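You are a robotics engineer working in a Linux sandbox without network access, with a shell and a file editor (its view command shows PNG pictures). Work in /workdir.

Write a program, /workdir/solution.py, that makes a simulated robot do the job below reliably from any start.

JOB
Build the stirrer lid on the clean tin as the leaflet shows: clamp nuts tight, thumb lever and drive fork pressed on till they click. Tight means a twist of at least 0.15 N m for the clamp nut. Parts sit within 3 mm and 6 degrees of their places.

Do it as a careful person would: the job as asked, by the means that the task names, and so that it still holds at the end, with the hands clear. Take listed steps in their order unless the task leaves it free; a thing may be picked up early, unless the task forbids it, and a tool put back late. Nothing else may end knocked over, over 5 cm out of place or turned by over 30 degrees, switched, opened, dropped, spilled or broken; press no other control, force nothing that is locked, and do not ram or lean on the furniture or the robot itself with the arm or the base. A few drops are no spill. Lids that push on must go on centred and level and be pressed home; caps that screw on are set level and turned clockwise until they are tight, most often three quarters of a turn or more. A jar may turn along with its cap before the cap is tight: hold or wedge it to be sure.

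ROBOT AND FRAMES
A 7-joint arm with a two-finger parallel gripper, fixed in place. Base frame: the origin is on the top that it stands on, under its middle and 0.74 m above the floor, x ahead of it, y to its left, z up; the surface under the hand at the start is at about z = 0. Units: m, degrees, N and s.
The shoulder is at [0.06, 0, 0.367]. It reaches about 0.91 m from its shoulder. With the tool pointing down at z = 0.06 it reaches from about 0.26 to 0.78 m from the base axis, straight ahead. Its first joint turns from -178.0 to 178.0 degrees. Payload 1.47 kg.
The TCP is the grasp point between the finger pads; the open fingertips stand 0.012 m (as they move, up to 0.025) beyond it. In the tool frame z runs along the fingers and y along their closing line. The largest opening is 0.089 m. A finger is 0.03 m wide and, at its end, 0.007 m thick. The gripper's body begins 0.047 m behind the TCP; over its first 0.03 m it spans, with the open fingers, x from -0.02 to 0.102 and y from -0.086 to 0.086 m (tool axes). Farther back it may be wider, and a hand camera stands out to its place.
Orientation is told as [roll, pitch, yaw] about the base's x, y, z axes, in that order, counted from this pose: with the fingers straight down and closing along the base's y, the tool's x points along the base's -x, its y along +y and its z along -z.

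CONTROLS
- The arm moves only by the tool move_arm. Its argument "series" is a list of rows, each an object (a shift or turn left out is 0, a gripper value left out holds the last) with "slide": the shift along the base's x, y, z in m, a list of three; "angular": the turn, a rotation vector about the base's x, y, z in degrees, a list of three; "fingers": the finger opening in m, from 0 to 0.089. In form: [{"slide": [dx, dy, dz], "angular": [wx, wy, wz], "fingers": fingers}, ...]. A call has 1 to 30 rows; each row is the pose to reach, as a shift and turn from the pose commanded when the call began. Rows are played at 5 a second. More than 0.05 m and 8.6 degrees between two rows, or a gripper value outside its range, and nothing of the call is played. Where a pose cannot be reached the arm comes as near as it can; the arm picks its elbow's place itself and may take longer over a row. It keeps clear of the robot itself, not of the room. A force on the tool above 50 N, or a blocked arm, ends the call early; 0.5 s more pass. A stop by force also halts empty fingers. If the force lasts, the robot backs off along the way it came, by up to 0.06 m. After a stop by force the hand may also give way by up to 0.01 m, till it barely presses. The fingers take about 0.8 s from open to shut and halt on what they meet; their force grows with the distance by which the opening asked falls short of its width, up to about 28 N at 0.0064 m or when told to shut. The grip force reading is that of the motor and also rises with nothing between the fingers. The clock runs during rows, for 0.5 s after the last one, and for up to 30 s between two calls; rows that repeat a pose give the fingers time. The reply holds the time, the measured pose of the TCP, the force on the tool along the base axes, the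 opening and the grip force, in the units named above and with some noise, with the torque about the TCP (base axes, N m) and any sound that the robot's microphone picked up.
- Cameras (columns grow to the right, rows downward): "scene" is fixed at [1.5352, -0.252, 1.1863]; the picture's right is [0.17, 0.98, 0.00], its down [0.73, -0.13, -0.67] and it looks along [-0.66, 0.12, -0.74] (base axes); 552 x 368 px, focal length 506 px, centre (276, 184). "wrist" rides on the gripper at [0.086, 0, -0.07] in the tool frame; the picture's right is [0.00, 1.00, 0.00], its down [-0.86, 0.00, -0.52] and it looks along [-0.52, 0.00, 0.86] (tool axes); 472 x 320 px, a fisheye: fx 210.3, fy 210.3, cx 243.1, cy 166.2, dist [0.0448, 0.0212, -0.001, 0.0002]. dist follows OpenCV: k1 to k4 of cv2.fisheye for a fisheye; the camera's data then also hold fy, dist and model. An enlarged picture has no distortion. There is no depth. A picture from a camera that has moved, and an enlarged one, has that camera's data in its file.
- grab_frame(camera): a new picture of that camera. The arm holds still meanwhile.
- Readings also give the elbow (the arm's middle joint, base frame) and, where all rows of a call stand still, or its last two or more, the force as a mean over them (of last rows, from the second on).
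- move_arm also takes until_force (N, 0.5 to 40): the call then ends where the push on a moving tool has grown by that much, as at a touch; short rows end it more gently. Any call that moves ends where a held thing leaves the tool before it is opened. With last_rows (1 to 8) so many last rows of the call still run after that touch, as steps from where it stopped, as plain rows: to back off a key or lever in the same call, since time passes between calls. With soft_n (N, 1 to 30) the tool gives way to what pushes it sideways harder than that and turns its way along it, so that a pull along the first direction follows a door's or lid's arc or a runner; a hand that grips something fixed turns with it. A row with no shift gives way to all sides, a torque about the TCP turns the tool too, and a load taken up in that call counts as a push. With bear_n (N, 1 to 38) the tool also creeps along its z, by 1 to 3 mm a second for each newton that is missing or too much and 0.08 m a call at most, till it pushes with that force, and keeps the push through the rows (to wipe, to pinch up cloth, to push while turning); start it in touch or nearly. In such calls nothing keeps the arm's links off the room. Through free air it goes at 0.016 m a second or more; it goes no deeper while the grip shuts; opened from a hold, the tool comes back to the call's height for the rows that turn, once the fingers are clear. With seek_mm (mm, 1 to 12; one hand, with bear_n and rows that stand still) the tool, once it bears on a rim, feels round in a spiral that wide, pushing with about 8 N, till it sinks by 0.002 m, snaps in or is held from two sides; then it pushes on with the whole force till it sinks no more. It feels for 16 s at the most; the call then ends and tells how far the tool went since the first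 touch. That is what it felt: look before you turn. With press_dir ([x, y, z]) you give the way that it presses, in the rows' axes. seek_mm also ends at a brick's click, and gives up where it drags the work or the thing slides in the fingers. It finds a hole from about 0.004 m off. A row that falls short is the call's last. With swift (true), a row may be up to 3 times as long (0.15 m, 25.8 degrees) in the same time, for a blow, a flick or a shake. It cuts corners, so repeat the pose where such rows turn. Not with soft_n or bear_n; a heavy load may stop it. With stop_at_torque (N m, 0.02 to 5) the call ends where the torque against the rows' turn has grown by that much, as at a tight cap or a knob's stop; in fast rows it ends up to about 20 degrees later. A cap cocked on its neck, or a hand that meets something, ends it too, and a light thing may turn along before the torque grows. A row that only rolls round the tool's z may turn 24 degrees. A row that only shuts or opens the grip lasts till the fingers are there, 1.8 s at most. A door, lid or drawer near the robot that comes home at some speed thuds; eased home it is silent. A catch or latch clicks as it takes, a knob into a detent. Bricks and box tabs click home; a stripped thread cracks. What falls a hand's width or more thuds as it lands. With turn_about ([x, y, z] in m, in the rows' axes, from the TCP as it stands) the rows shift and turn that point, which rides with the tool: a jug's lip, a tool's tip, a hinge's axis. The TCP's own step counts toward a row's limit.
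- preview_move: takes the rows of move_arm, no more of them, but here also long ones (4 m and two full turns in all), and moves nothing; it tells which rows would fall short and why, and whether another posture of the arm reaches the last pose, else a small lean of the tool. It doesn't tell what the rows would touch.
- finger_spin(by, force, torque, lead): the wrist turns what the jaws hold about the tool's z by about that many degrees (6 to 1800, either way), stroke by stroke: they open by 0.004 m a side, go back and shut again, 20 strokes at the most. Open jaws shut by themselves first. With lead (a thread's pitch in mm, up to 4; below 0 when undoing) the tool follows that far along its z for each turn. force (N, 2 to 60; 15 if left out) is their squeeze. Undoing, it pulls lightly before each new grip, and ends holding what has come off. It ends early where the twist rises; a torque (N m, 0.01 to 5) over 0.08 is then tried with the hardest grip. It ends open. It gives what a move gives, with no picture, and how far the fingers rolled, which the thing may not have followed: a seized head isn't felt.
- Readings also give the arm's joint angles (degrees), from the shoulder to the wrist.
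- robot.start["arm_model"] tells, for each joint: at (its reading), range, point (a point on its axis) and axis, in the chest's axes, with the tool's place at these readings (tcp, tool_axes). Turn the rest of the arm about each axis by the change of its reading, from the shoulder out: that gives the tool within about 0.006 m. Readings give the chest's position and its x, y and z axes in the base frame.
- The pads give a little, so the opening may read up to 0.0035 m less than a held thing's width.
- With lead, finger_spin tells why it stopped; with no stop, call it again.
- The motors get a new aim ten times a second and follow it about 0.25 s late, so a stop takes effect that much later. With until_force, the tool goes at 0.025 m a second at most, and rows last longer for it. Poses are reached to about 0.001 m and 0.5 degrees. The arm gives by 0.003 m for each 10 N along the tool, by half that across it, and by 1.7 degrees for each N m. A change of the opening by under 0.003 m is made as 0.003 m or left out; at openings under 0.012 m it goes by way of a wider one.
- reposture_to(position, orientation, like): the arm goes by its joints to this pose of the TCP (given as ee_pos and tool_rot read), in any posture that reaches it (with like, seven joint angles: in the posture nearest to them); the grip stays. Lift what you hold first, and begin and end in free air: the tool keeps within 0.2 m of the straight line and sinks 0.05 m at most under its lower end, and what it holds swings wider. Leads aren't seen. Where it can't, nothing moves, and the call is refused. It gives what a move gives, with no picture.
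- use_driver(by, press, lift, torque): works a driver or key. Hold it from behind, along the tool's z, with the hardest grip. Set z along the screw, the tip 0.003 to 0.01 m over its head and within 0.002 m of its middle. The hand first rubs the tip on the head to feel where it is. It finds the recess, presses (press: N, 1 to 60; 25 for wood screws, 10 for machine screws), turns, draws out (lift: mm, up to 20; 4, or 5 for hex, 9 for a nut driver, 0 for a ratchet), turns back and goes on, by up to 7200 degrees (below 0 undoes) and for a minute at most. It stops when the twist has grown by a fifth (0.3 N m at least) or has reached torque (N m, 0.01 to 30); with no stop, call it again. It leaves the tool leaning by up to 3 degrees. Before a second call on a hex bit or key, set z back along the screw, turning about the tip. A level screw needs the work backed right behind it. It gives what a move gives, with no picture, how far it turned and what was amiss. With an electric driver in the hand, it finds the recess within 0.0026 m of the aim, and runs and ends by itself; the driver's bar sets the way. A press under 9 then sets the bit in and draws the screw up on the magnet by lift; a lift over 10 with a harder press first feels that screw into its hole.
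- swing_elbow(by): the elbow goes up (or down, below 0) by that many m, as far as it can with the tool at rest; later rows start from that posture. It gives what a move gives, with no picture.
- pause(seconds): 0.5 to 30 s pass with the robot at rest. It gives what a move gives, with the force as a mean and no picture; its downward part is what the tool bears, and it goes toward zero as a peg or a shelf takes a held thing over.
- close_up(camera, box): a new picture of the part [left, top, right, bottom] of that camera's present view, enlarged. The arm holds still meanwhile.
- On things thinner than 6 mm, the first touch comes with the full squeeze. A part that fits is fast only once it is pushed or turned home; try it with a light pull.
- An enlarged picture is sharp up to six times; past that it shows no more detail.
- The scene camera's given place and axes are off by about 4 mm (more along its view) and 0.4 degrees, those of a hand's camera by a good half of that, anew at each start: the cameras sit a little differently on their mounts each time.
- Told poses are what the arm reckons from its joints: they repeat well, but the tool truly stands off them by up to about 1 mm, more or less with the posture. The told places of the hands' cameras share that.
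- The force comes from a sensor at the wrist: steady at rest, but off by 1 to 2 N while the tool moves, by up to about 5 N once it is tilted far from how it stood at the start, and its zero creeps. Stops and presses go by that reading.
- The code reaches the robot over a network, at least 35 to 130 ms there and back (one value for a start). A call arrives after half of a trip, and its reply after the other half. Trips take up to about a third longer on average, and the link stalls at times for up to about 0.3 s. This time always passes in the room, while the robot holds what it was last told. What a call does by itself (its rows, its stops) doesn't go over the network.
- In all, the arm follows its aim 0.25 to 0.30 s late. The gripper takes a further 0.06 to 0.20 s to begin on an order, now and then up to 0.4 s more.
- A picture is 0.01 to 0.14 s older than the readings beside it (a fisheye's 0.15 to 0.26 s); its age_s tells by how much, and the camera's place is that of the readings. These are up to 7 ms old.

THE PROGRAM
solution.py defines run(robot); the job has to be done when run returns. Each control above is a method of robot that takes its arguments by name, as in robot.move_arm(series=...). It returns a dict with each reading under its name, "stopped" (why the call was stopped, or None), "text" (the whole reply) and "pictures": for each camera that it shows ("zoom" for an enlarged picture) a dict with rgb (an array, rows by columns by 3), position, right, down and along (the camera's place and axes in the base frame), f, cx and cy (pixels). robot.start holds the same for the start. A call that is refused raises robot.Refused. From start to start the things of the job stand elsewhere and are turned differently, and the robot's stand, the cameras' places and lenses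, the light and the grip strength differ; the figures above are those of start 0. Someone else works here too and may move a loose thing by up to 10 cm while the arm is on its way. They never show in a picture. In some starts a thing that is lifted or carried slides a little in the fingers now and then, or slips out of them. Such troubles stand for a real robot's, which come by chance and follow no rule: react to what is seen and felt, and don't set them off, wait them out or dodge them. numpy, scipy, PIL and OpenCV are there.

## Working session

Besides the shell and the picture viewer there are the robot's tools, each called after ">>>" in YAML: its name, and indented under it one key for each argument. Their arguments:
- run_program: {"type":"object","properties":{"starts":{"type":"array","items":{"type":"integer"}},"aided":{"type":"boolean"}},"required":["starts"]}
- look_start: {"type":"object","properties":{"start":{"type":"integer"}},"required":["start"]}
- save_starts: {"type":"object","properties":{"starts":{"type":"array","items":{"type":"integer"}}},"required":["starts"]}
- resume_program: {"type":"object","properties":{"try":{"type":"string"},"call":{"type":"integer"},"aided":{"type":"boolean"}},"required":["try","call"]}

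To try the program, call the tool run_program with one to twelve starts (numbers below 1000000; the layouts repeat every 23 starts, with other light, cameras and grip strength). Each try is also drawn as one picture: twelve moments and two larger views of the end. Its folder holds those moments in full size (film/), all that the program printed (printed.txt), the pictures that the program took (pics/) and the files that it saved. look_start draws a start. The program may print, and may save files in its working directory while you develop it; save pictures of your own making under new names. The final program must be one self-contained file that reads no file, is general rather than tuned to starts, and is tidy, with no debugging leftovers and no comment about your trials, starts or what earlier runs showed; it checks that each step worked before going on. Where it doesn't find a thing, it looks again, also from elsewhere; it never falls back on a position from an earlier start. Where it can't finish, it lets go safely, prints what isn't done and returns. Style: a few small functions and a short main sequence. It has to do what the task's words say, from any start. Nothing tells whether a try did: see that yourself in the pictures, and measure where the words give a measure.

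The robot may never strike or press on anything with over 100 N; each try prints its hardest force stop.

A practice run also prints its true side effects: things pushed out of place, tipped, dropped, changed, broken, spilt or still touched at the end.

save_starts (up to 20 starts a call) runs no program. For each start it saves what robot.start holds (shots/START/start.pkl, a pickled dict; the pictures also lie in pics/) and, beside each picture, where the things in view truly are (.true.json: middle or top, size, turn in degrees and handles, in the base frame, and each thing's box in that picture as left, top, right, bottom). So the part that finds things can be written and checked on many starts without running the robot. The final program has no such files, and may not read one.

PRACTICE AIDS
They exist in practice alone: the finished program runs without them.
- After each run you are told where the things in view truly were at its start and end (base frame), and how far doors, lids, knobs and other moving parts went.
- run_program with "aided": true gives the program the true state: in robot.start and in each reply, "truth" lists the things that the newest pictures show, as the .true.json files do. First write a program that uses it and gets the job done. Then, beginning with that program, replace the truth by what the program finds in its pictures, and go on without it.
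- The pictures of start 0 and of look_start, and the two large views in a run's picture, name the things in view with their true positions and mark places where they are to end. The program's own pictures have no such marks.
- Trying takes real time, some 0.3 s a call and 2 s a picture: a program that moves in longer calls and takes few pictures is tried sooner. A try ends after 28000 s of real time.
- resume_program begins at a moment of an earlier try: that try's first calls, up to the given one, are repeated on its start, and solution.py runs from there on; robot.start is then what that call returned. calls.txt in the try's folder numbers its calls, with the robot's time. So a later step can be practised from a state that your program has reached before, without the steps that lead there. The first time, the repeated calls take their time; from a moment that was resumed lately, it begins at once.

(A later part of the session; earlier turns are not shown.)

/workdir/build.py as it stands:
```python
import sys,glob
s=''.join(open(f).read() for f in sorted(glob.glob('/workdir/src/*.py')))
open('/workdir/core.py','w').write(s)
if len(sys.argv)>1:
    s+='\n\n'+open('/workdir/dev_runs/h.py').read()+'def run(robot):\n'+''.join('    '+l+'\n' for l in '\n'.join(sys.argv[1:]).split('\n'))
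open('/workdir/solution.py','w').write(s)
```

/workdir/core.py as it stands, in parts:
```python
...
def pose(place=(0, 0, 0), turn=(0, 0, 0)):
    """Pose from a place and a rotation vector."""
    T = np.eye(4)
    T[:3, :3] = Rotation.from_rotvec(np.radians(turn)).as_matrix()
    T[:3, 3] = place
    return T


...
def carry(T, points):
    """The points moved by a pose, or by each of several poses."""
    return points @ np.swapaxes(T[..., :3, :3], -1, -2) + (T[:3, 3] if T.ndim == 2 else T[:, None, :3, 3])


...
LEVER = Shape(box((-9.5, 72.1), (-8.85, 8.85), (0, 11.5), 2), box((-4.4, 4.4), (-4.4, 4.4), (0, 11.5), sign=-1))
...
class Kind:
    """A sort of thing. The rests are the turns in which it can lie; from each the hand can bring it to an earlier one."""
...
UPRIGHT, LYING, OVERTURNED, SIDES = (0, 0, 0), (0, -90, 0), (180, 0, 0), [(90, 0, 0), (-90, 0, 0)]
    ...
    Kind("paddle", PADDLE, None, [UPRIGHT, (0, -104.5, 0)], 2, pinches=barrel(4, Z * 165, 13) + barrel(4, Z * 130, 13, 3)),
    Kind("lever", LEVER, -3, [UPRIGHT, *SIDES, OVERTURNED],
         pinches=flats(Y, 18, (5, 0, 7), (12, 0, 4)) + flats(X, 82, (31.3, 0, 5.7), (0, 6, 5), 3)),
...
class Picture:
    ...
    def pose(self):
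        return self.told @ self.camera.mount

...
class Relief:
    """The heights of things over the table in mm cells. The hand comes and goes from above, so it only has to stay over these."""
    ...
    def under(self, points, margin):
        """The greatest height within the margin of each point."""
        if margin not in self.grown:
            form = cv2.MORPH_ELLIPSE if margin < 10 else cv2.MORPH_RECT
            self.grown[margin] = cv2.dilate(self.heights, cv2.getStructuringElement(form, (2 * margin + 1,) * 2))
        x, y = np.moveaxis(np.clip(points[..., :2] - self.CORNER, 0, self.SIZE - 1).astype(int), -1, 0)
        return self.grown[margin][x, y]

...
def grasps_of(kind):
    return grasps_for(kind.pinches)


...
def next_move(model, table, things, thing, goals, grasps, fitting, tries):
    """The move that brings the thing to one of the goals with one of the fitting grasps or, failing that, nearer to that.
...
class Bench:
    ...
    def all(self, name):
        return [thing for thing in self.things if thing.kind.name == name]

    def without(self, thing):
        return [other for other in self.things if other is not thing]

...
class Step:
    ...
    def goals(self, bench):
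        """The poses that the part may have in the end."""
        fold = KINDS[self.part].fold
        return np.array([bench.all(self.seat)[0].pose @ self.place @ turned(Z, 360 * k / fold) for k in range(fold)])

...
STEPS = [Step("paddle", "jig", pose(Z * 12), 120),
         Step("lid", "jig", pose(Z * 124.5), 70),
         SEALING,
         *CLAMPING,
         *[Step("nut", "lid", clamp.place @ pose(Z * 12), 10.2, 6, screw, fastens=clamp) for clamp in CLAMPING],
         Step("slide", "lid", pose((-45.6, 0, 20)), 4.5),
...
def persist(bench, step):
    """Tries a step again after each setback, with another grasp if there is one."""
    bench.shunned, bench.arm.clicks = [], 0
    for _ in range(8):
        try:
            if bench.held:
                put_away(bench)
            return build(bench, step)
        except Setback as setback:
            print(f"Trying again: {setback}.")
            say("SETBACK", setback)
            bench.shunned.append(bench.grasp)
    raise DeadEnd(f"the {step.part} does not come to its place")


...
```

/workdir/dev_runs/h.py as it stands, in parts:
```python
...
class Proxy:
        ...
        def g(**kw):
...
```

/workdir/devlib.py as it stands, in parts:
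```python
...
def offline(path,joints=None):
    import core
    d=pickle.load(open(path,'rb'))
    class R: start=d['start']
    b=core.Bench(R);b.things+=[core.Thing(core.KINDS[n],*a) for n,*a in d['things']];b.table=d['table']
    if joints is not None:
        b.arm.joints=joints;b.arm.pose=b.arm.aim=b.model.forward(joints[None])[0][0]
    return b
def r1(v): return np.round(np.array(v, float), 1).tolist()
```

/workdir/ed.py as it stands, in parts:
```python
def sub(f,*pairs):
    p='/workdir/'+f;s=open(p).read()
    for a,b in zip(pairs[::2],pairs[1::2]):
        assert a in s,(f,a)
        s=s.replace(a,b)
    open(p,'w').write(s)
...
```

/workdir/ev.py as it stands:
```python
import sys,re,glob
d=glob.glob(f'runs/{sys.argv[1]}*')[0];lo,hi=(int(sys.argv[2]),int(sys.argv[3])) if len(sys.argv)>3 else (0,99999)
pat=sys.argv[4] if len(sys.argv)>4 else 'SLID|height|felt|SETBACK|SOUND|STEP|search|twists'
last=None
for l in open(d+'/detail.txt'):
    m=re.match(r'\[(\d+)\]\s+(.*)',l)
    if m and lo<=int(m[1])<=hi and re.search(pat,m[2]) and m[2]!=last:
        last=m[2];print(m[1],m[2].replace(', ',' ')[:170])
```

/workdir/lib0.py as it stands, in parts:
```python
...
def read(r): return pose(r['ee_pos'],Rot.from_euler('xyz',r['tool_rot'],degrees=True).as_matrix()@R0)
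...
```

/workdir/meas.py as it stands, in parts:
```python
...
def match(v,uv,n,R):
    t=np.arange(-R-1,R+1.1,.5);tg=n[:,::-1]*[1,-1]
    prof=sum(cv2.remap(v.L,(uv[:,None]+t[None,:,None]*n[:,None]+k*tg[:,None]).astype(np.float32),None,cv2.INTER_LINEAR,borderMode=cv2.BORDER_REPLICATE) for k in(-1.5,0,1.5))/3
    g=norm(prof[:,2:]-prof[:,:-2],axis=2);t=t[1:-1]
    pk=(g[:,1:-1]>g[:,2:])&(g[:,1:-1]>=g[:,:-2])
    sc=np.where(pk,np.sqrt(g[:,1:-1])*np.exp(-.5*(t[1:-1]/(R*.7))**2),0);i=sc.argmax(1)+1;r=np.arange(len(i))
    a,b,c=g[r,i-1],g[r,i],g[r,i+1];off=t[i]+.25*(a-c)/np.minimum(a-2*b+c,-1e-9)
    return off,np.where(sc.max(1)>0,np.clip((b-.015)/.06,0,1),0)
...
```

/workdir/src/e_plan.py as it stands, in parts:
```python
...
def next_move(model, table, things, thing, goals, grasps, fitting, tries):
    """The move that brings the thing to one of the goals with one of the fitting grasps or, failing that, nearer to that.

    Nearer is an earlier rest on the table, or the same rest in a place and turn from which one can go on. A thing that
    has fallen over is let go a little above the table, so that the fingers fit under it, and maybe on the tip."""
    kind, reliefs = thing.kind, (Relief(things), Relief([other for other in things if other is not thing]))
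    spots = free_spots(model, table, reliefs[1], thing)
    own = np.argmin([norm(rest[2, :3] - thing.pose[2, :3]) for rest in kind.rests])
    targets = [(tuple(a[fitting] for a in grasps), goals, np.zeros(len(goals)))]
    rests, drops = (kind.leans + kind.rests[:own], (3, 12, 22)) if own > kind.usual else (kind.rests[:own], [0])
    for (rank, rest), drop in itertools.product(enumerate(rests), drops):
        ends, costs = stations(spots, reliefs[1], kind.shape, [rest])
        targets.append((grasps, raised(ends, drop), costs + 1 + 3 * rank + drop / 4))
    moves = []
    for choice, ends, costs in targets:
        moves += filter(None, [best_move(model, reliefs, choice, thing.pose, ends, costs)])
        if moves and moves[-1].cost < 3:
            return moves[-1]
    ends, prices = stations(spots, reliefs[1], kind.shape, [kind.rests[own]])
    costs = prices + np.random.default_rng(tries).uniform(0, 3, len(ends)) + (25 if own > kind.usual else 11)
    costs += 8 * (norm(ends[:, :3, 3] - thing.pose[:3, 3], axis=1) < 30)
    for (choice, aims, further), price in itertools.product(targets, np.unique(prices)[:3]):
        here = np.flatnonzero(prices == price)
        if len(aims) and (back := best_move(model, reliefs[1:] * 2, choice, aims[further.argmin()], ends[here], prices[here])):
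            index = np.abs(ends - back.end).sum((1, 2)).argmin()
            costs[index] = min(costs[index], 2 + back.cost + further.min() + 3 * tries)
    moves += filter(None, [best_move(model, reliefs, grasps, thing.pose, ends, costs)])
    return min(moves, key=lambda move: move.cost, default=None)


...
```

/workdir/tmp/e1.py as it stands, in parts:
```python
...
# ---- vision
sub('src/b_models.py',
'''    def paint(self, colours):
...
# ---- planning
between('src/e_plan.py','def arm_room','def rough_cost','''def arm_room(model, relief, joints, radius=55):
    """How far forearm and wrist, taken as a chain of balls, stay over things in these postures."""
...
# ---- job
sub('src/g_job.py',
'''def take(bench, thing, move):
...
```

```bash
cd /workdir; python3 ev.py 029_start9 886 1090 'SKEW|twists|SETB|NOT|STEP'; python3 ev.py 029_start9 1084 1800 'lever|SETB|TURN|OTHER|STEP' | grep -v hand | cut -c1-140 | head -80
```

```text
887 SKEWTEST
895 STEP 10 nut
992 SKEW 3.2 0.72
992 NOT SQUARED
1028 twists 8 [17.4 22.4 23.4]
1037 SKEW -6.8 0.7
1037 SETBACK the clamp has turned under its nut
1043 SKEW -6.6 0.72
1072 twists 1 [3.0 11.0 12.0 16.0 16.0 20.0 21.0]
1081 SKEW -2.1 0.76
1084 TURNING OVER
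1084 plan lever [328.3 -109.7 6.1] c16.6 w82 t50/-40 to[440.3 -184.5 20.8] at[-12.0 0.0 13.7]
1093 fit lever n1 s0.75 d[-0.1 0.3 0.0] r[0.0 0.0 0.1] at[328.3 -109.4 6.1]
1096 fit lever n2 s0.81 d[0.1 -0.0 -0.2] r[-0.0 0.0 0.1] at[328.3 -109.4 6.0]
1129 search lever [(0.63 [419.5 -160.9 8.6] [0.0 1.0 0.0])]
1129 plan lever [419.5 -160.9 8.6] c30.6 w82 t-14/-14 to[420.2 -128.2 8.8] at[3.0 0.0 12.7]
1135 fit lever n1 s0.78 d[0.4 -0.1 0.2] r[-0.0 0.0 -0.1] at[419.9 -161.0 8.8]
1138 fit lever n2 s0.83 d[0.1 -0.1 0.1] r[-0.1 0.0 -0.0] at[419.9 -161.0 8.9]
1154 plan lever [420.0 -160.0 8.9] c30.2 w82 t-21/-21 to[440.3 -184.5 8.8] at[9.0 0.0 11.7]
1160 fit lever n1 s0.82 d[-0.5 0.7 -0.1] r[0.0 -0.0 0.1] at[419.5 -159.3 8.8]
1163 fit lever n2 s0.87 d[0.1 -0.0 0.1] r[0.0 -0.0 -0.0] at[419.6 -159.3 8.9]
1179 plan lever [420.0 -160.0 8.9] c30.5 w82 t-21/-21 to[388.7 -154.2 8.8] at[9.0 0.0 11.7]
1185 fit lever n1 s0.79 d[-0.8 -0.2 -0.0] r[-0.0 0.0 0.0] at[419.2 -160.2 8.8]
1188 fit lever n2 s0.83 d[-0.0 0.1 0.1] r[-0.1 0.0 -0.1] at[419.2 -160.1 8.9]
1205 plan lever [420.0 -160.0 8.9] c16.6 w82 t-19/72 to[709.4 49.3 22.0] at[-6.0 -0.0 15.7]
1213 fit lever n1 s0.83 d[-0.3 0.1 -0.1] r[0.0 0.0 0.2] at[419.7 -159.9 8.7]
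1216 fit lever n2 s0.80 d[0.1 -0.1 0.2] r[-0.0 0.0 0.0] at[419.8 -160.0 8.9]
1248 search lever [(0.73 [681.0 64.3 6.3] [-0.0 -0.0 1.0])]
1248 plan lever [681.0 64.3 6.3] c0.7 w18 t0/0 to[473.2 21.9 169.4] at[-26.3 0.0 23.2]
1253 fit lever n1 s0.79 d[-0.1 0.3 0.0] r[-0.0 -0.0 0.0] at[680.8 64.6 6.3]
1256 fit lever n2 s0.86 d[0.1 0.0 0.0] r[-0.0 -0.1 0.0] at[680.9 64.6 6.3]
1272 TURNED OVER
1272 STEP 11 slide
1315 STEP 12 spring
1356 STEP 13 lever
1356 plan lever [540.0 180.0 5.8] c0.4 w18 t0/0 to[473.2 22.1 169.7] at[-26.3 0.0 23.2]
1362 fit lever n1 s0.80 d[-0.4 -0.3 0.2] r[-0.0 -0.0 0.0] at[539.6 179.7 5.9]
1362 SETBACK the lever lies otherwise than it seemed
1362 plan lever [539.6 179.7 5.9] c16.4 w82 t57/-34 to[548.7 165.8 20.8] at[-12.0 0.0 13.7]
1369 fit lever n1 s0.78 d[0.4 0.8 0.0] r[-0.0 -0.0 -0.3] at[540.0 180.5 5.9]
1372 fit lever n2 s0.83 d[0.2 -0.1 -0.1] r[-0.0 -0.0 0.3] at[540.2 180.4 5.8]
1401 search lever [(0.75 [580.4 145.9 5.0] [0.0 -0.0 1.0])]
1401 plan lever [580.4 145.9 5.0] c1.1 w18 t0/0 to[473.2 22.1 169.7] at[26.3 0.0 23.2]
1406 fit lever n1 s0.73 d[-0.4 0.8 0.4] r[0.0 0.0 0.2] at[580.0 146.7 5.3]
1406 SETBACK the lever lies otherwise than it seemed
1406 plan lever [580.0 146.7 5.3] c20.4 w18 t-2/-2 to[585.4 190.8 11.5] at[26.2 0.0 22.8]
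1410 fit lever n1 s0.76 d[0.5 -0.0 0.3] r[-0.0 -0.0 -0.1] at[580.5 146.6 5.6]
1413 fit lever n2 s0.83 d[0.3 0.1 0.4] r[-0.0 0.0 -0.0] at[580.8 146.7 6.1]
1428 plan lever [580.0 160.0 5.8] c16.2 w82 t50/-40 to[611.4 165.3 20.8] at[-12.0 0.0 13.7]
1436 fit lever n1 s0.76 d[-1.0 -0.2 0.2] r[-0.0 0.0 -0.1] at[579.0 159.8 5.9]
1439 fit lever n2 s0.82 d[-0.1 0.1 0.0] r[0.0 -0.0 0.0] at[579.0 159.9 6.0]
1470 search lever [(0.72 [573.5 176.8 5.6] [0.0 -0.0 -1.0])]
1470 plan lever [573.5 176.8 5.6] c16.9 w82 t50/-40 to[611.4 165.3 20.8] at[-12.0 0.0 13.7]
1476 fit lever n1 s0.77 d[0.1 0.4 0.0] r[0.0 -0.0 -0.4] at[573.6 177.2 5.7]
1479 fit lever n2 s0.82 d[0.1 -0.3 -0.1] r[0.0 -0.0 0.1] at[573.7 177.0 5.6]
1510 search lever [(0.73 [574.5 169.4 5.6] [0.0 -0.0 1.0])]
1510 plan lever [574.5 169.4 5.6] c1.6 w18 t-13/-13 to[473.2 22.1 169.7] at[-22.3 0.0 31.1]
1515 fit lever n1 s0.79 d[-0.0 -0.4 0.2] r[0.0 -0.0 0.0] at[574.5 169.1 5.7]
1515 SETBACK the lever lies otherwise than it seemed
1515 plan lever [574.5 169.1 5.7] c16.3 w82 t56/-34 to[548.7 165.8 20.8] at[-12.0 0.0 13.7]
1522 fit lever n1 s0.77 d[0.7 0.5 0.0] r[-0.0 -0.0 -0.1] at[575.2 169.5 5.8]
1525 fit lever n2 s0.83 d[0.2 -0.1 -0.1] r[-0.0 -0.0 0.2] at[575.3 169.4 5.6]
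1554 search lever [(0.78 [581.4 151.3 5.4] [-0.0 0.0 -1.0])]
1554 plan lever [581.4 151.3 5.4] c18.5 w82 t-24/66 to[548.6 154.7 30.8] at[9.0 -0.0 14.7]
1559 fit lever n1 s0.83 d[0.3 0.8 0.4] r[0.0 0.0 -0.1] at[581.7 152.0 5.8]
1562 fit lever n2 s0.89 d[0.1 -0.2 0.2] r[0.0 0.0 -0.0] at[581.8 151.8 6.0]
1592 search lever [(0.73 [578.2 161.4 8.8] [-0.0 -1.0 -0.0])]
1592 plan lever [578.2 161.4 8.8] c13.8 w82 t-38/52 to[585.4 190.8 22.0] at[9.0 0.0 13.6]
1597 fit lever n1 s0.80 d[0.5 -0.1 0.3] r[0.0 0.0 -0.3] at[578.7 161.3 9.1]
1597 SETBACK the lever lies otherwise than it seemed
1597 plan lever [578.7 161.3 9.1] c12.3 w82 t57/-33 to[548.7 160.0 12.0] at[-9.0 0.0 13.6]
1605 fit lever n1 s0.68 d[-0.1 0.2 -0.2] r[0.0 0.0 0.1] at[578.6 161.5 8.9]
1605 OTHER [62.6 0.1 11.9 0.1 -180.0 -0.2] 0.8
1605 SETBACK the lever lies otherwise than it seemed
1605 plan lever [578.5 161.8 8.9] c13.3 w82 t-25/65 to[550.6 149.3 12.0] at[-3.0 -0.0 15.7]
1611 fit lever n1 s0.83 d[0.2 -0.1 0.0] r[0.0 0.0 0.0] at[578.7 161.7 9.0]
1611 SETBACK the lever lies otherwise than it seemed
1611 plan lever [578.7 161.7 9.0] c12.4 w82 t58/-33 to[611.3 160.0 12.0] at[-9.0 -0.0 13.6]
1618 fit lever n1 s0.68 d[0.0 -0.0 -0.1] r[0.0 0.0 -0.1] at[578.7 161.7 8.9]
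1618 OTHER [0.0 -0.1 0.1 0.1 -0.0 -0.0] 0.74
1621 fit lever n2 s0.82 d[-0.1 0.1 0.0] r[0.1 0.1 0.3] at[578.7 161.8 9.0]
1650 search lever [(0.77 [579.2 160.8 5.4] [-0.0 0.0 1.0])]
1650 plan lever [579.2 160.8 5.4] c2.4 w18 t0/0 to[473.2 22.1 169.7] at[-26.3 0.0 23.2]
1655 fit lever n1 s0.79 d[-0.2 0.4 0.2] r[-0.0 -0.0 -0.1] at[579.0 161.1 5.6]
1655 SETBACK the lever lies otherwise than it seemed
1655 plan lever [579.0 161.1 5.6] c17.8 w82 t50/-40 to[611.4 165.3 20.8] at[-12.0 0.0 13.7]
1662 fit lever n1 s0.76 d[0.9 0.5 0.2] r[0.0 0.0 -0.1] at[579.9 161.6 5.8]
1665 fit lever n2 s0.82 d[-0.1 -0.0 0.1] r[0.0 -0.0 0.0] at[579.8 161.6 5.9]
1695 search lever [(0.73 [573.3 174.0 5.7] [-0.0 0.0 -1.0])]
1695 plan lever [573.3 174.0 5.7] c16.4 w82 t56/-34 to[548.7 165.8 20.8] at[-12.0 0.0 13.7]
```

```bash
cd /workdir && python3 - <<'E'
from ed import *
sub('src/b_models.py','Kind("lever", LEVER, -3, [UPRIGHT, *SIDES, OVERTURNED],','Kind("lever", LEVER, -3, [UPRIGHT, *SIDES, OVERTURNED], leans=[(35, 0, 0), (-35, 0, 0), (55, 0, 0)],')
sub('src/g_job.py','    for _ in range(8):\n        try:','    for _ in range(12):\n        try:')
E
python3 build.py && cat > tmp/lev.py <<'E'
from devlib import *
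from core import *
rng=np.random.default_rng(int(sys.argv[1]))
for run in ['026_start9','026_start25','026_start7']:
  b=offline(f'runs/{run}/st13.pkl');st=STEPS[13];t=b.all('lever')[0];goals=st.goals(b);g=grasps_of(t.kind)
  rel=Relief(b.without(t))
  for k in (3,1,3):
    while True:
        xy=np.r_[rng.uniform(250,750),rng.uniform(-300,300),0];T=pose(xy,Z*rng.uniform(0,360))@t.kind.rests[k]
        if rel.under(carry(T,t.kind.shape.points),8).max()==0: break
    t.pose=T;out=[]
    for tries in range(4):
        m=next_move(b.model,b.table,b.things,t,goals,g,np.ones(len(g[0]),bool),tries)
        if not m: out.append(None);break
        tl=lambda T:round(np.degrees(np.arccos(-T[2,2])))
        lean=round(np.degrees(np.arccos(m.end[2,2])));drop=carry(m.end,t.kind.shape.points)[:,2].min()
        out.append(f"c{m.cost:.0f} w{m.width:.0f} t{tl(t.pose@m.grasp)}/{tl(m.end@m.grasp)} lean{lean} drop{drop:.0f}")
        if drop>1: break
        t.pose=m.end
    print(run,k,r1(xy[:2]),out,flush=True)
E
./py tmp/lev.py 0 & ./py tmp/lev.py 1 > tmp/o2.txt; wait; cat tmp/o2.txt
```

```text
026_start9 3 [568.5, -138.1] ['c27 w18 t2/2 lean180 drop0', 'c27 w18 t2/2 lean180 drop0', 'c27 w18 t2/2 lean180 drop0', 'c27 w18 t2/2 lean180 drop0']
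026_start9 1 [258.3, 188.0] ['c14 w82 t6/50 lean35 drop3']
026_start9 3 [553.3, 137.7] ['c25 w82 t57/34 lean90 drop12']
026_start25 3 [717.5, 189.5] ['c28 w18 t5/5 lean180 drop0', 'c27 w18 t2/2 lean180 drop0', 'c27 w18 t2/2 lean180 drop0', 'c27 w18 t2/2 lean180 drop0']
026_start25 1 [678.7, -279.8] ['c8 w82 t19/37 lean35 drop3']
026_start25 3 [337.8, 217.9] ['c27 w82 t57/34 lean90 drop12']
026_start7 3 [399.9, -46.4] ['c30 w82 t37/53 lean90 drop22']
026_start7 1 [312.1, 102.4] ['c8 w82 t32/24 lean35 drop3']
026_start7 3 [740.4, 111.3] ['c25 w82 t57/34 lean90 drop12']
026_start9 3 [505.9, 270.3] ['c27 w82 t57/34 lean90 drop12']
026_start9 1 [663.9, -54.5] ['c8 w82 t38/17 lean35 drop3']
026_start9 3 [263.8, 152.1] ['c28 w82 t37/53 lean90 drop22']
026_start25 3 [414.9, 173.1] ['c28 w82 t24/66 lean90 drop22']
026_start25 1 [730.8, 134.9] ['c9 w82 t12/43 lean35 drop3']
026_start25 3 [269.8, 17.2] ['c28 w82 t37/53 lean90 drop22']
026_start7 3 [281.2, 84.8] ['c30 w82 t37/53 lean90 drop22']
026_start7 1 [324.0, 191.8] ['c8 w82 t32/24 lean35 drop3']
026_start7 3 [345.7, -251.1] ['c27 w82 t50/40 lean90 drop12']
```

```bash
cd /workdir && python3 - <<'E'
from ed import *
sub('src/b_models.py','(-35, 0, 0), (55, 0, 0)]','(-35, 0, 0), (78, 0, 0)]')
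sub('src/e_plan.py','''    for (rank, rest), drop in itertools.product(enumerate(rests), drops):
''','''    rests = [rest for rest in rests if rest[2, :3] @ thing.pose[2, :3] < 0.9]
    for (rank, rest), drop in itertools.product(enumerate(rests), drops):
''')
E
python3 build.py; ./py tmp/lev.py 0 & ./py tmp/lev.py 1 > tmp/o2.txt; wait; cat tmp/o2.txt; grep -c REFUSED runs/029_start9/detail.txt; python3 lg.py 029_start9 1353 1358; sed -n 1352,1359p runs/029_start9/calls.txt
```

```text
026_start9 3 [568.5, -138.1] ['c27 w18 t2/2 lean180 drop0', 'c23 w82 t37/65 lean78 drop22']
026_start9 1 [258.3, 188.0] ['c14 w82 t6/50 lean35 drop3']
026_start9 3 [553.3, 137.7] ['c22 w82 t37/65 lean78 drop22']
026_start25 3 [717.5, 189.5] ['c24 w82 t37/65 lean78 drop22']
026_start25 1 [678.7, -279.8] ['c8 w82 t19/37 lean35 drop3']
026_start25 3 [337.8, 217.9] ['c23 w82 t37/65 lean78 drop22']
026_start7 3 [399.9, -46.4] ['c30 w82 t37/53 lean90 drop22']
026_start7 1 [312.1, 102.4] ['c8 w82 t32/24 lean35 drop3']
026_start7 3 [740.4, 111.3] ['c23 w82 t37/65 lean78 drop22']
026_start9 3 [505.9, 270.3] ['c27 w82 t57/34 lean90 drop12']
026_start9 1 [663.9, -54.5] ['c8 w82 t38/17 lean35 drop3']
026_start9 3 [263.8, 152.1] ['c23 w82 t37/65 lean78 drop22']
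026_start25 3 [414.9, 173.1] ['c23 w82 t37/65 lean78 drop22']
026_start25 1 [730.8, 134.9] ['c9 w82 t12/43 lean35 drop3']
026_start25 3 [269.8, 17.2] ['c23 w82 t37/65 lean78 drop22']
026_start7 3 [281.2, 84.8] ['c30 w82 t37/53 lean90 drop22']
026_start7 1 [324.0, 191.8] ['c8 w82 t32/24 lean35 drop3']
026_start7 3 [345.7, -251.1] ['c22 w82 t37/65 lean78 drop22']
0
1354 R rows=0 [477.9 9.1 253.3] [0.1 -14.8 99.7] ft_force=[-0.1 0.1 -0.5]  w20.0 0.0
1355 m rows=3 [478.0 8.9 253.3] [0.0 -14.8 99.9] f=[-0.14 0.22 -0.39]  w20.0 0.0
1357 m rows=1 [478.0 9.0 253.2] [0.0 -14.8 99.9] f=[-0.15 0.21 -0.39]  w26.0 0.0
1358 R rows=0 [565.3 189.0 204.4] [0.1 -0.2 -159.8] ft_force=[0.1 -0.3 -0.2]  w26.0 0.0
1352 1867.3 s move_arm
1353 1867.4 s close_up
1354 1869.5 s reposture_to
1355 1870.7 s move_arm
1356 1870.8 s close_up
1357 1874.1 s move_arm
1358 1876.2 s reposture_to
1359 1877.3 s reposture_to
```

```bash
cd /workdir && python3 build.py "b=restore(robot,'/workdir/runs/029_start9/st13.pkl'); steps(b,13,15)"
```

```text
(no output)
```

>>> resume_program:
  try: "029_start9"
  call: 1356

```text
start 9: the program ran to its end; ended at 2158 s after 212 calls; force stops 1, the hardest at 50 N; side effects: none; picture: runs/030_start9/film.png
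truly, at the start (base frame, m): stirrer paddle middle [0.263, 0.077, 0.092], turned -132.0 degrees; stirrer lid middle [0.81, -0.215, 0.027], turned 169.0 degrees; shaft seal middle [0.359, 0.123, 0.007], turned -58.0 degrees; rim clamp middle [0.328, 0.26, 0.007], turned -50.0 degrees; rim clamp middle [0.378, 0.183, 0.007], turned 80.0 degrees; rim clamp middle [0.575, 0.09, 0.007], turned 86.0 degrees; rim clamp middle [0.248, 0.254, 0.007], turned -17.0 degrees; pouring slide middle [0.797, -0.007, 0.012], turned -158.0 degrees; lever spring middle [0.602, 0.139, 0.009], turned -10.0 degrees; clamp nut middle [0.539, 0.162, 0.011], turned 68.0 degrees; clamp nut middle [0.356, -0.036, 0.011], turned -28.0 degrees; clamp nut middle [0.208, 0.178, 0.011], turned -89.0 degrees; clamp nut middle [0.508, 0.251, 0.011], turned 94.0 degrees; thumb lever middle [0.329, -0.111, 0.006], turned -162.0 degrees; drive fork middle [0.672, -0.116, 0.008], turned -82.0 degrees; clamp rest middle [0.389, 0.29, 0.006], turned 135.0 degrees
truly, at the end (base frame, m): stirrer lid middle [0.476, 0.018, 0.152], turned 136.0 degrees; shaft seal middle [0.495, -0.001, 0.166], turned -178.0 degrees; rim clamp middle [0.446, -0.011, 0.14], turned -170.0 degrees; rim clamp middle [0.504, 0.049, 0.14], turned 79.0 degrees; rim clamp middle [0.546, 0.009, 0.14], turned 10.0 degrees; rim clamp middle [0.488, -0.051, 0.14], turned -100.0 degrees; pouring slide middle [0.528, -0.033, 0.157], turned 136.0 degrees; lever spring middle [0.452, 0.042, 0.16], turned -23.0 degrees; clamp nut middle [0.539, 0.008, 0.166], turned 145.0 degrees; clamp nut middle [0.502, 0.043, 0.166], turned 160.0 degrees; clamp nut middle [0.452, -0.009, 0.166], turned -36.0 degrees; clamp nut middle [0.489, -0.044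, 0.166], turned -125.0 degrees; thumb lever middle [0.452, 0.042, 0.176], turned 136.0 degrees; drive fork middle [0.495, 0.0, 0.198], turned -48.0 degrees
Trying again: the lever lies otherwise than it seemed.
Trying again: the lever lies otherwise than it seemed.
done 1568 1857
```

```bash
cd /workdir && python3 ev.py 030_start9 1356 1600 'plan|search|SETB|OTHER|STEP|INSPECT|height|felt|  lid|^lid|SOUND|push' | cut -c1-150; grep -h "INSPECT fork" runs/02[356]_start*/detail.txt | cut -c1-90 | awk '{print $7,$8,$9,$10}' | tr '\n' ' '
```

```text
1357 STEP 13 lever
1357 plan lever [540.0 180.0 5.8] c0.4 w18 t0/0 to[473.2 22.1 169.7] at[-26.3 0.0 23.2]
1363 SETBACK the lever lies otherwise than it seemed
1363 plan lever [539.7 180.0 5.8] c20.2 w82 t63/-39 to[611.3 165.4 20.7] at[-12.0 0.0 13.7]
1401 search lever [(0.69 [579.4 165.4 8.8] [0.0 1.0 0.0])]
1401 plan lever [579.4 165.4 8.8] c7.3 w82 t-12/43 to[571.3 129.7 8.1] at[-3.0 -0.0 13.7]
1439 search lever [(0.71 [577.3 160.6 6.0] [0.0 0.0 -1.0])]
1439 plan lever [577.3 160.6 6.0] c23.6 w82 t-37/65 to[548.7 154.6 30.7] at[12.0 -0.0 13.7]
1444 SETBACK the lever lies otherwise than it seemed
1444 plan lever [577.5 160.6 6.2] c1.1 w18 t0/0 to[473.2 22.1 169.7] at[26.3 0.0 23.2]
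1475 height 0.9
1484 lid [0.1 -0.2 -0.0 -0.0 0.0 0.2] 0.55
1484 INSPECT lever [-0.2 0.3 1.3] [0.8 -0.3 -0.6] 0.76
1489 push [0.9 -0.3 1.6] [-1.6 -0.1 5.1]
1490 push [0.9 -0.3 1.5] [-2.2 -0.8 8.6]
1491 push [0.9 -0.4 1.5] [-4.5 -1.1 13.0]
1492 push [0.9 -0.4 1.4] [-4.8 -1.8 16.4]
1493 SOUND {'heard': 'snap' 'stops so far': '1 the hardest at 50 N'}
1493 push [0.2 -0.1 0.5] [-4.2 -1.0 18.4]
1501 lid [-0.3 0.1 -0.1 -0.0 -0.0 -0.2] 0.59
1501 INSPECT lever [-0.4 0.1 -0.0] [-0.7 0.1 -0.3] 0.78
1501 STEP 14 fork
1501 plan fork [671.2 -114.6 8.3] c4.7 w48 t49/-52 to[493.6 -0.1 185.0] at[-8.5 0.0 23.5]
1538 height 6.5
1539 felt -0.8 [2.1 2.2]
1548 lid [-0.9 -1.2 -0.1 0.0 -0.0 0.4] 0.43
1548 INSPECT fork [-0.6 -0.2 -0.5] [-0.1 0.3 -1.6] 0.57
1553 push [0.3 -0.3 0.6] [-0.9 0.2 4.6]
1554 push [0.3 -0.1 0.5] [-1.4 -0.3 7.9]
1555 push [1.0 -0.0 0.8] [-2.7 -0.4 11.8]
1556 push [0.9 -0.1 0.7] [-3.3 -0.1 14.8]
1557 push [0.9 -0.0 0.6] [-4.1 -0.5 18.2]
1558 SOUND {'heard': 'snap' 'stops so far': '1 the hardest at 50 N'}
1558 push [0.6 -0.4 -0.8] [-4.6 -0.2 20.0]
1566 lid [0.3 -0.3 -0.1 0.0 -0.0 0.9] 0.47
1566 INSPECT fork [-0.0 -0.2 -0.7] [-0.2 -0.3 -2.4] 0.61
[0.1, -0.3, -0.2] 0.55 [0.5, 0.2, -0.3] 0.58 [0.1, -0.2, 0.1] 0.58 [0.4, 0.1, 0.2] 0.58 [-0.7, 0.4, 0.1] 0.5 [0.5, 0.4, 0.7] 0.5 [-0.0, 0.1, 0.4] 0.55 [0.5, 0.3, 0.4] 0.6 [-0.1, -0.2, 0.3] 0.49 [0.4, -0.2, 0.9] 0.46 [0.1, 0.0, 0.2] 0.5 [-0.3, -0.1, 0.2] 0.48 [-0.2, -0.2, 0.0] 0.58 [0.3, -0.2, -0.4] 0.55 [0.2, -0.1, 0.2] 0.57 [-0.1, 0.2, 0.1] 0.56 [0.3, 0.4, -0.8] 0.54 [-0.1, 0.1, -0.3] 0.6 [-0.1, -0.3, -0.9] 0.6 [0.7, 0.6, 0.2] 0.58 [-0.0, -0.1, 0.2] 0.58 [0.7, 0.2, 0.5] 0.54 [-0.2, 0.1, 0.6] 0.52 [0.4, 0.0, 0.7] 0.54 [0.4, 0.0, -1.1] 0.62 [0.6, 0.3, -0.9] 0.62 [0.1, -0.3, -0.3] 0.59 [0.2, -0.2, -0.4] 0.6 [-0.5, -0.1, -2.7] 0.56 [-0.5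, -0.1, -2.8] 0.6 
```

```bash
cd /workdir && cat > final.py <<'E'
import glob,re,ast,builtins
s=''.join(open(f).read() for f in sorted(glob.glob('/workdir/src/*.py')))
s=''.join(l for l in s.splitlines(True) if not re.match(r'\s*(say|watch)\(',l))
doc='''"""Builds the stirrer lid on the tin.

Things are found and measured by fitting simple shapes to the edges in the hand camera's pictures. Each part is then
fetched, lined up by sight, lowered by feel, pressed or screwed home and inspected; after a setback the step is tried again.
"""
'''
s=doc+s
open('/workdir/solution.py','w').write(s)
t=ast.parse(s)
loads={n.id for n in ast.walk(t) if isinstance(n,ast.Name) and isinstance(n.ctx,ast.Load)}|{n.attr for n in ast.walk(t) if isinstance(n,ast.Attribute) and isinstance(n.ctx,ast.Load)}
stores={n.id for n in ast.walk(t) if isinstance(n,ast.Name) and isinstance(n.ctx,ast.Store)}|{n.name for n in ast.walk(t) if isinstance(n,(ast.FunctionDef,ast.ClassDef))}|{n.arg for n in ast.walk(t) if isinstance(n,ast.arg)}|{(a.asname or a.name) for n in ast.walk(t) if isinstance(n,(ast.Import,ast.ImportFrom)) for a in n.names}|{n.name for n in ast.walk(t) if isinstance(n,ast.ExceptHandler)}
attrs={n.attr for n in ast.walk(t) if isinstance(n,ast.Attribute) and isinstance(n.ctx,ast.Store)}
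print('undefined',{n.id for n in ast.walk(t) if isinstance(n,ast.Name)}-stores-set(dir(builtins)))
print('unused',(stores|attrs)-loads-{None})
for f in ast.walk(t):
    if isinstance(f,ast.FunctionDef):
        u=({n.id for n in ast.walk(f) if isinstance(n,ast.Name) and isinstance(n.ctx,ast.Store)}|{a.arg for a in f.args.args})-{n.id for n in ast.walk(f) if isinstance(n,ast.Name) and isinstance(n.ctx,ast.Load)}-{'_','self'}
        if u: print(f.name,u)
print(len(s.splitlines()),'lines; longest',max(map(len,s.splitlines())),[i+1 for i,l in enumerate(s.splitlines()) if len(l)>135])
E
python3 final.py; sed -n '/^# -* handling/,$p' solution.py | sed -n 1,135p
```

```text
undefined set()
unused {'__init__', '__post_init__', 'run', '_'}
1640 lines; longest 141 [624, 805, 824, 961, 1459]
# ---------------------------------------------------------------- handling

FIRM = 1.5, 1, 0.1, 0.5, 1, 0.7  # how far off a thing may sit in the hand: level along the pads, across them, and upward
SLID = 0.15, 1, 5, 0.5, 5, 0.7
ON_TIN = 1, 1, 0.3, 0.1, 0.1, 0.7
AROUND = 0 * X, X, Y, -X, -Y


def see_face(lever, picture):
    """The lever has the same outline upside down; only its ribs tell which face is turned to the camera."""
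    facing = lever.pose[:3, 2] @ unit(picture.eye - lever.middle)
    line = carry(lever.pose, np.linspace((46, 0, 5.75), (68, 0, 5.75), 50) + 6 * np.sign(facing) * Z)
    if abs(facing) > 0.3 and picture.shows(line, []).all():
        ribbed = np.abs(np.diff(picture.sample(picture.project(line)[None])[0, :, 0])).mean() > 0.1
        if ribbed != (facing > 0):
            lever.pose = lever.pose @ pose(Z * 11.5, OVERTURNED)


def see_closely(bench, thing, pictures, reach):
    """Measures where the thing lies; it may be a little way off from where it seemed, or end for end."""
    starts = [pose(thing.middle + 4 * way, Z * angle) @ pose(-thing.middle) @ thing.pose for way in AROUND for angle in (0, 180)]
    fit(thing, pictures, bench.things, reach)
    if (other := best_fit(thing, starts, pictures, bench.things, ON_TABLE)).score > thing.score + 0.04:
        thing.pose, thing.score = other.pose, other.score
    if thing.score < SURE:
        bench.lose(thing, "is not where it was")
    if thing.kind.name == "lever":
        see_face(thing, pictures[0])


def close_on(bench, thing, move):
    """Looks at the thing from close by and shuts the fingers on it."""
    arm, planned, pictures, bench.grasp = bench.arm, Thing(thing.kind, thing.pose), [], move.grasp
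    bench.travel(raised(thing.pose @ move.grasp, 45), move.width + 2 * GAP)
    for height, reach in [(26, 5), (8, 2)]:
        pictures.append(bench.picture(thing.points, 10))
        see_closely(bench, thing, pictures, reach)
        if norm(thing.middle - planned.middle) > 4 or norm(turn_of(thing.pose @ inv(planned.pose))) > 60:
            raise Setback(f"the {thing.kind.name} lies otherwise than it seemed")
        bench.move(raised(thing.pose @ move.grasp, height), 10)
    if bench.move(thing.pose @ move.grasp, 2, touch=5):
        bench.lose(thing, "cannot be reached as it seemed")
    arm.grip(0)
    bench.width = move.width


def take(bench, thing, move):
    """Grips the thing and lifts it a little, and out from under the plate of the robot's stand."""
    arm = bench.arm
    close_on(bench, thing, move)
    if abs(arm.opening + 1 - move.width) > 3:
        arm.grip(move.width + 2 * GAP)
        bench.lose(thing, "was missed by the grip")
    bench.held, bench.hold = thing, inv(move.grasp)
    bench.check()
    see_hold(bench, bench.picture(thing.points, 10), carried=False)
    bench.move(raised(arm.aim, 25), 6)
    if Relief(bench.all("stand")).under(thing.points, 8).any():
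        relief, shifts = Relief(bench.without(thing)), [gone * way for gone in (15, 30, 50, 80) for way in COMPASS]
        bench.move(pose(max(shifts, key=lambda shift: relief.room(thing.points + shift, 10) > 0)) @ arm.aim, 6, touch=5)


def see_hold(bench, picture, carried=True):
    """Measures how the thing sits in the hand. A carried one may have slid down or swung."""
    thing, tool = bench.held, bench.arm.pose
    pinch = pose(carry(tool, Z * 18), Z * np.degrees(np.arctan2(-tool[0, 1], tool[1, 1])))
    slips = [pinch @ pose(-drop * Z, swing * Y) @ inv(pinch) @ thing.pose for drop in (0, -4, 4, 8, 13) for swing in (0, -8, 8)]
    fit(thing, [picture], bench.things, 3, FIRM, pinch)
    if carried and (slid := best_fit(thing, slips, [picture], bench.things, SLID, pinch)).score > max(thing.score + 0.045, SURE):
        thing.pose = slid.pose
    bench.hold = inv(tool) @ thing.pose


def release(bench, opening=None):
    bench.held = None
    bench.arm.grip(opening or bench.width + 2 * GAP - 1)
    bench.move(raised(bench.arm.aim, 30), 8)


def set_down(bench, end):
    """Leaves the held thing on the table, or lets it go over it."""
    thing = bench.held
    bench.travel(raised(end @ inv(bench.hold), 25))
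    see_hold(bench, bench.picture(thing.points, 10))
    bench.move(raised(end @ inv(bench.hold), 5), 10)
    bench.move(raised(end @ inv(bench.hold), -3), 0.7, touch=3)
    thing.pose = end
    release(bench)
    if thing.points[:, 2].min() > 1:
        bench.forget(thing)


def drag(bench, thing):
    """Pulls a thing out of a place where it cannot be gripped properly; it may turn on the way."""
    move = drag_move(bench.model, bench.table, bench.things, thing)
    if not move:
        bench.lose(thing, "cannot be gripped")
    close_on(bench, thing, move)
    bench.move(raised(move.end @ move.grasp, 1), 5, touch=8)
    thing.pose = bench.arm.pose @ inv(move.grasp)
    release(bench)
    bench.forget(thing)


def parking(bench, thing, relief):
    """The poses in which a thing can be left out of the way, and their costs."""
    ends, costs = stations(free_spots(bench.model, bench.table, relief, thing), relief, thing.kind.shape, thing.kind.rests)
    if not len(ends):
        raise Setback(f"there is no room for the {thing.kind.name}")
    return ends, costs


def put_away(bench):
    """Leaves the held thing on a free spot, rather not where the hand has just met trouble."""
    thing, relief = bench.held, Relief(bench.without(bench.held))
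    ends, costs = parking(bench, thing, relief)
    tools, widths = ends @ inv(bench.hold), np.full(len(ends), bench.width)
    costs = costs + rough_cost(bench.model, tools, widths) + 5 * (norm(ends[:, :3, 3] - thing.middle, axis=1) < 50)
    best = np.argsort(costs)[:100]
    costs = costs[best] + close_cost(bench.model, relief, tools[best], widths[best], {})
    set_down(bench, ends[best[costs.argmin()]])


# ---------------------------------------------------------------- the job

@dataclass
class Step:
    """A part goes to its place on the seat. Entry and stop are the heights over that place at which it begins to engage,
    and down to which it slides under a light push; the finish brings it home from there."""
    part: str
    seat: str
    place: np.ndarray
    entry: float
    stop: float = 0
    finish: object = None
```

```bash
cd /workdir && cp solution.py tmp/final_031.py && python3 build.py "steps(begin(robot),0,15)" && df -h /workdir | tail -1; du -sh runs
```

```text
/dev/vda        252G  6.9G   75G   9% /
5.4G	runs
```

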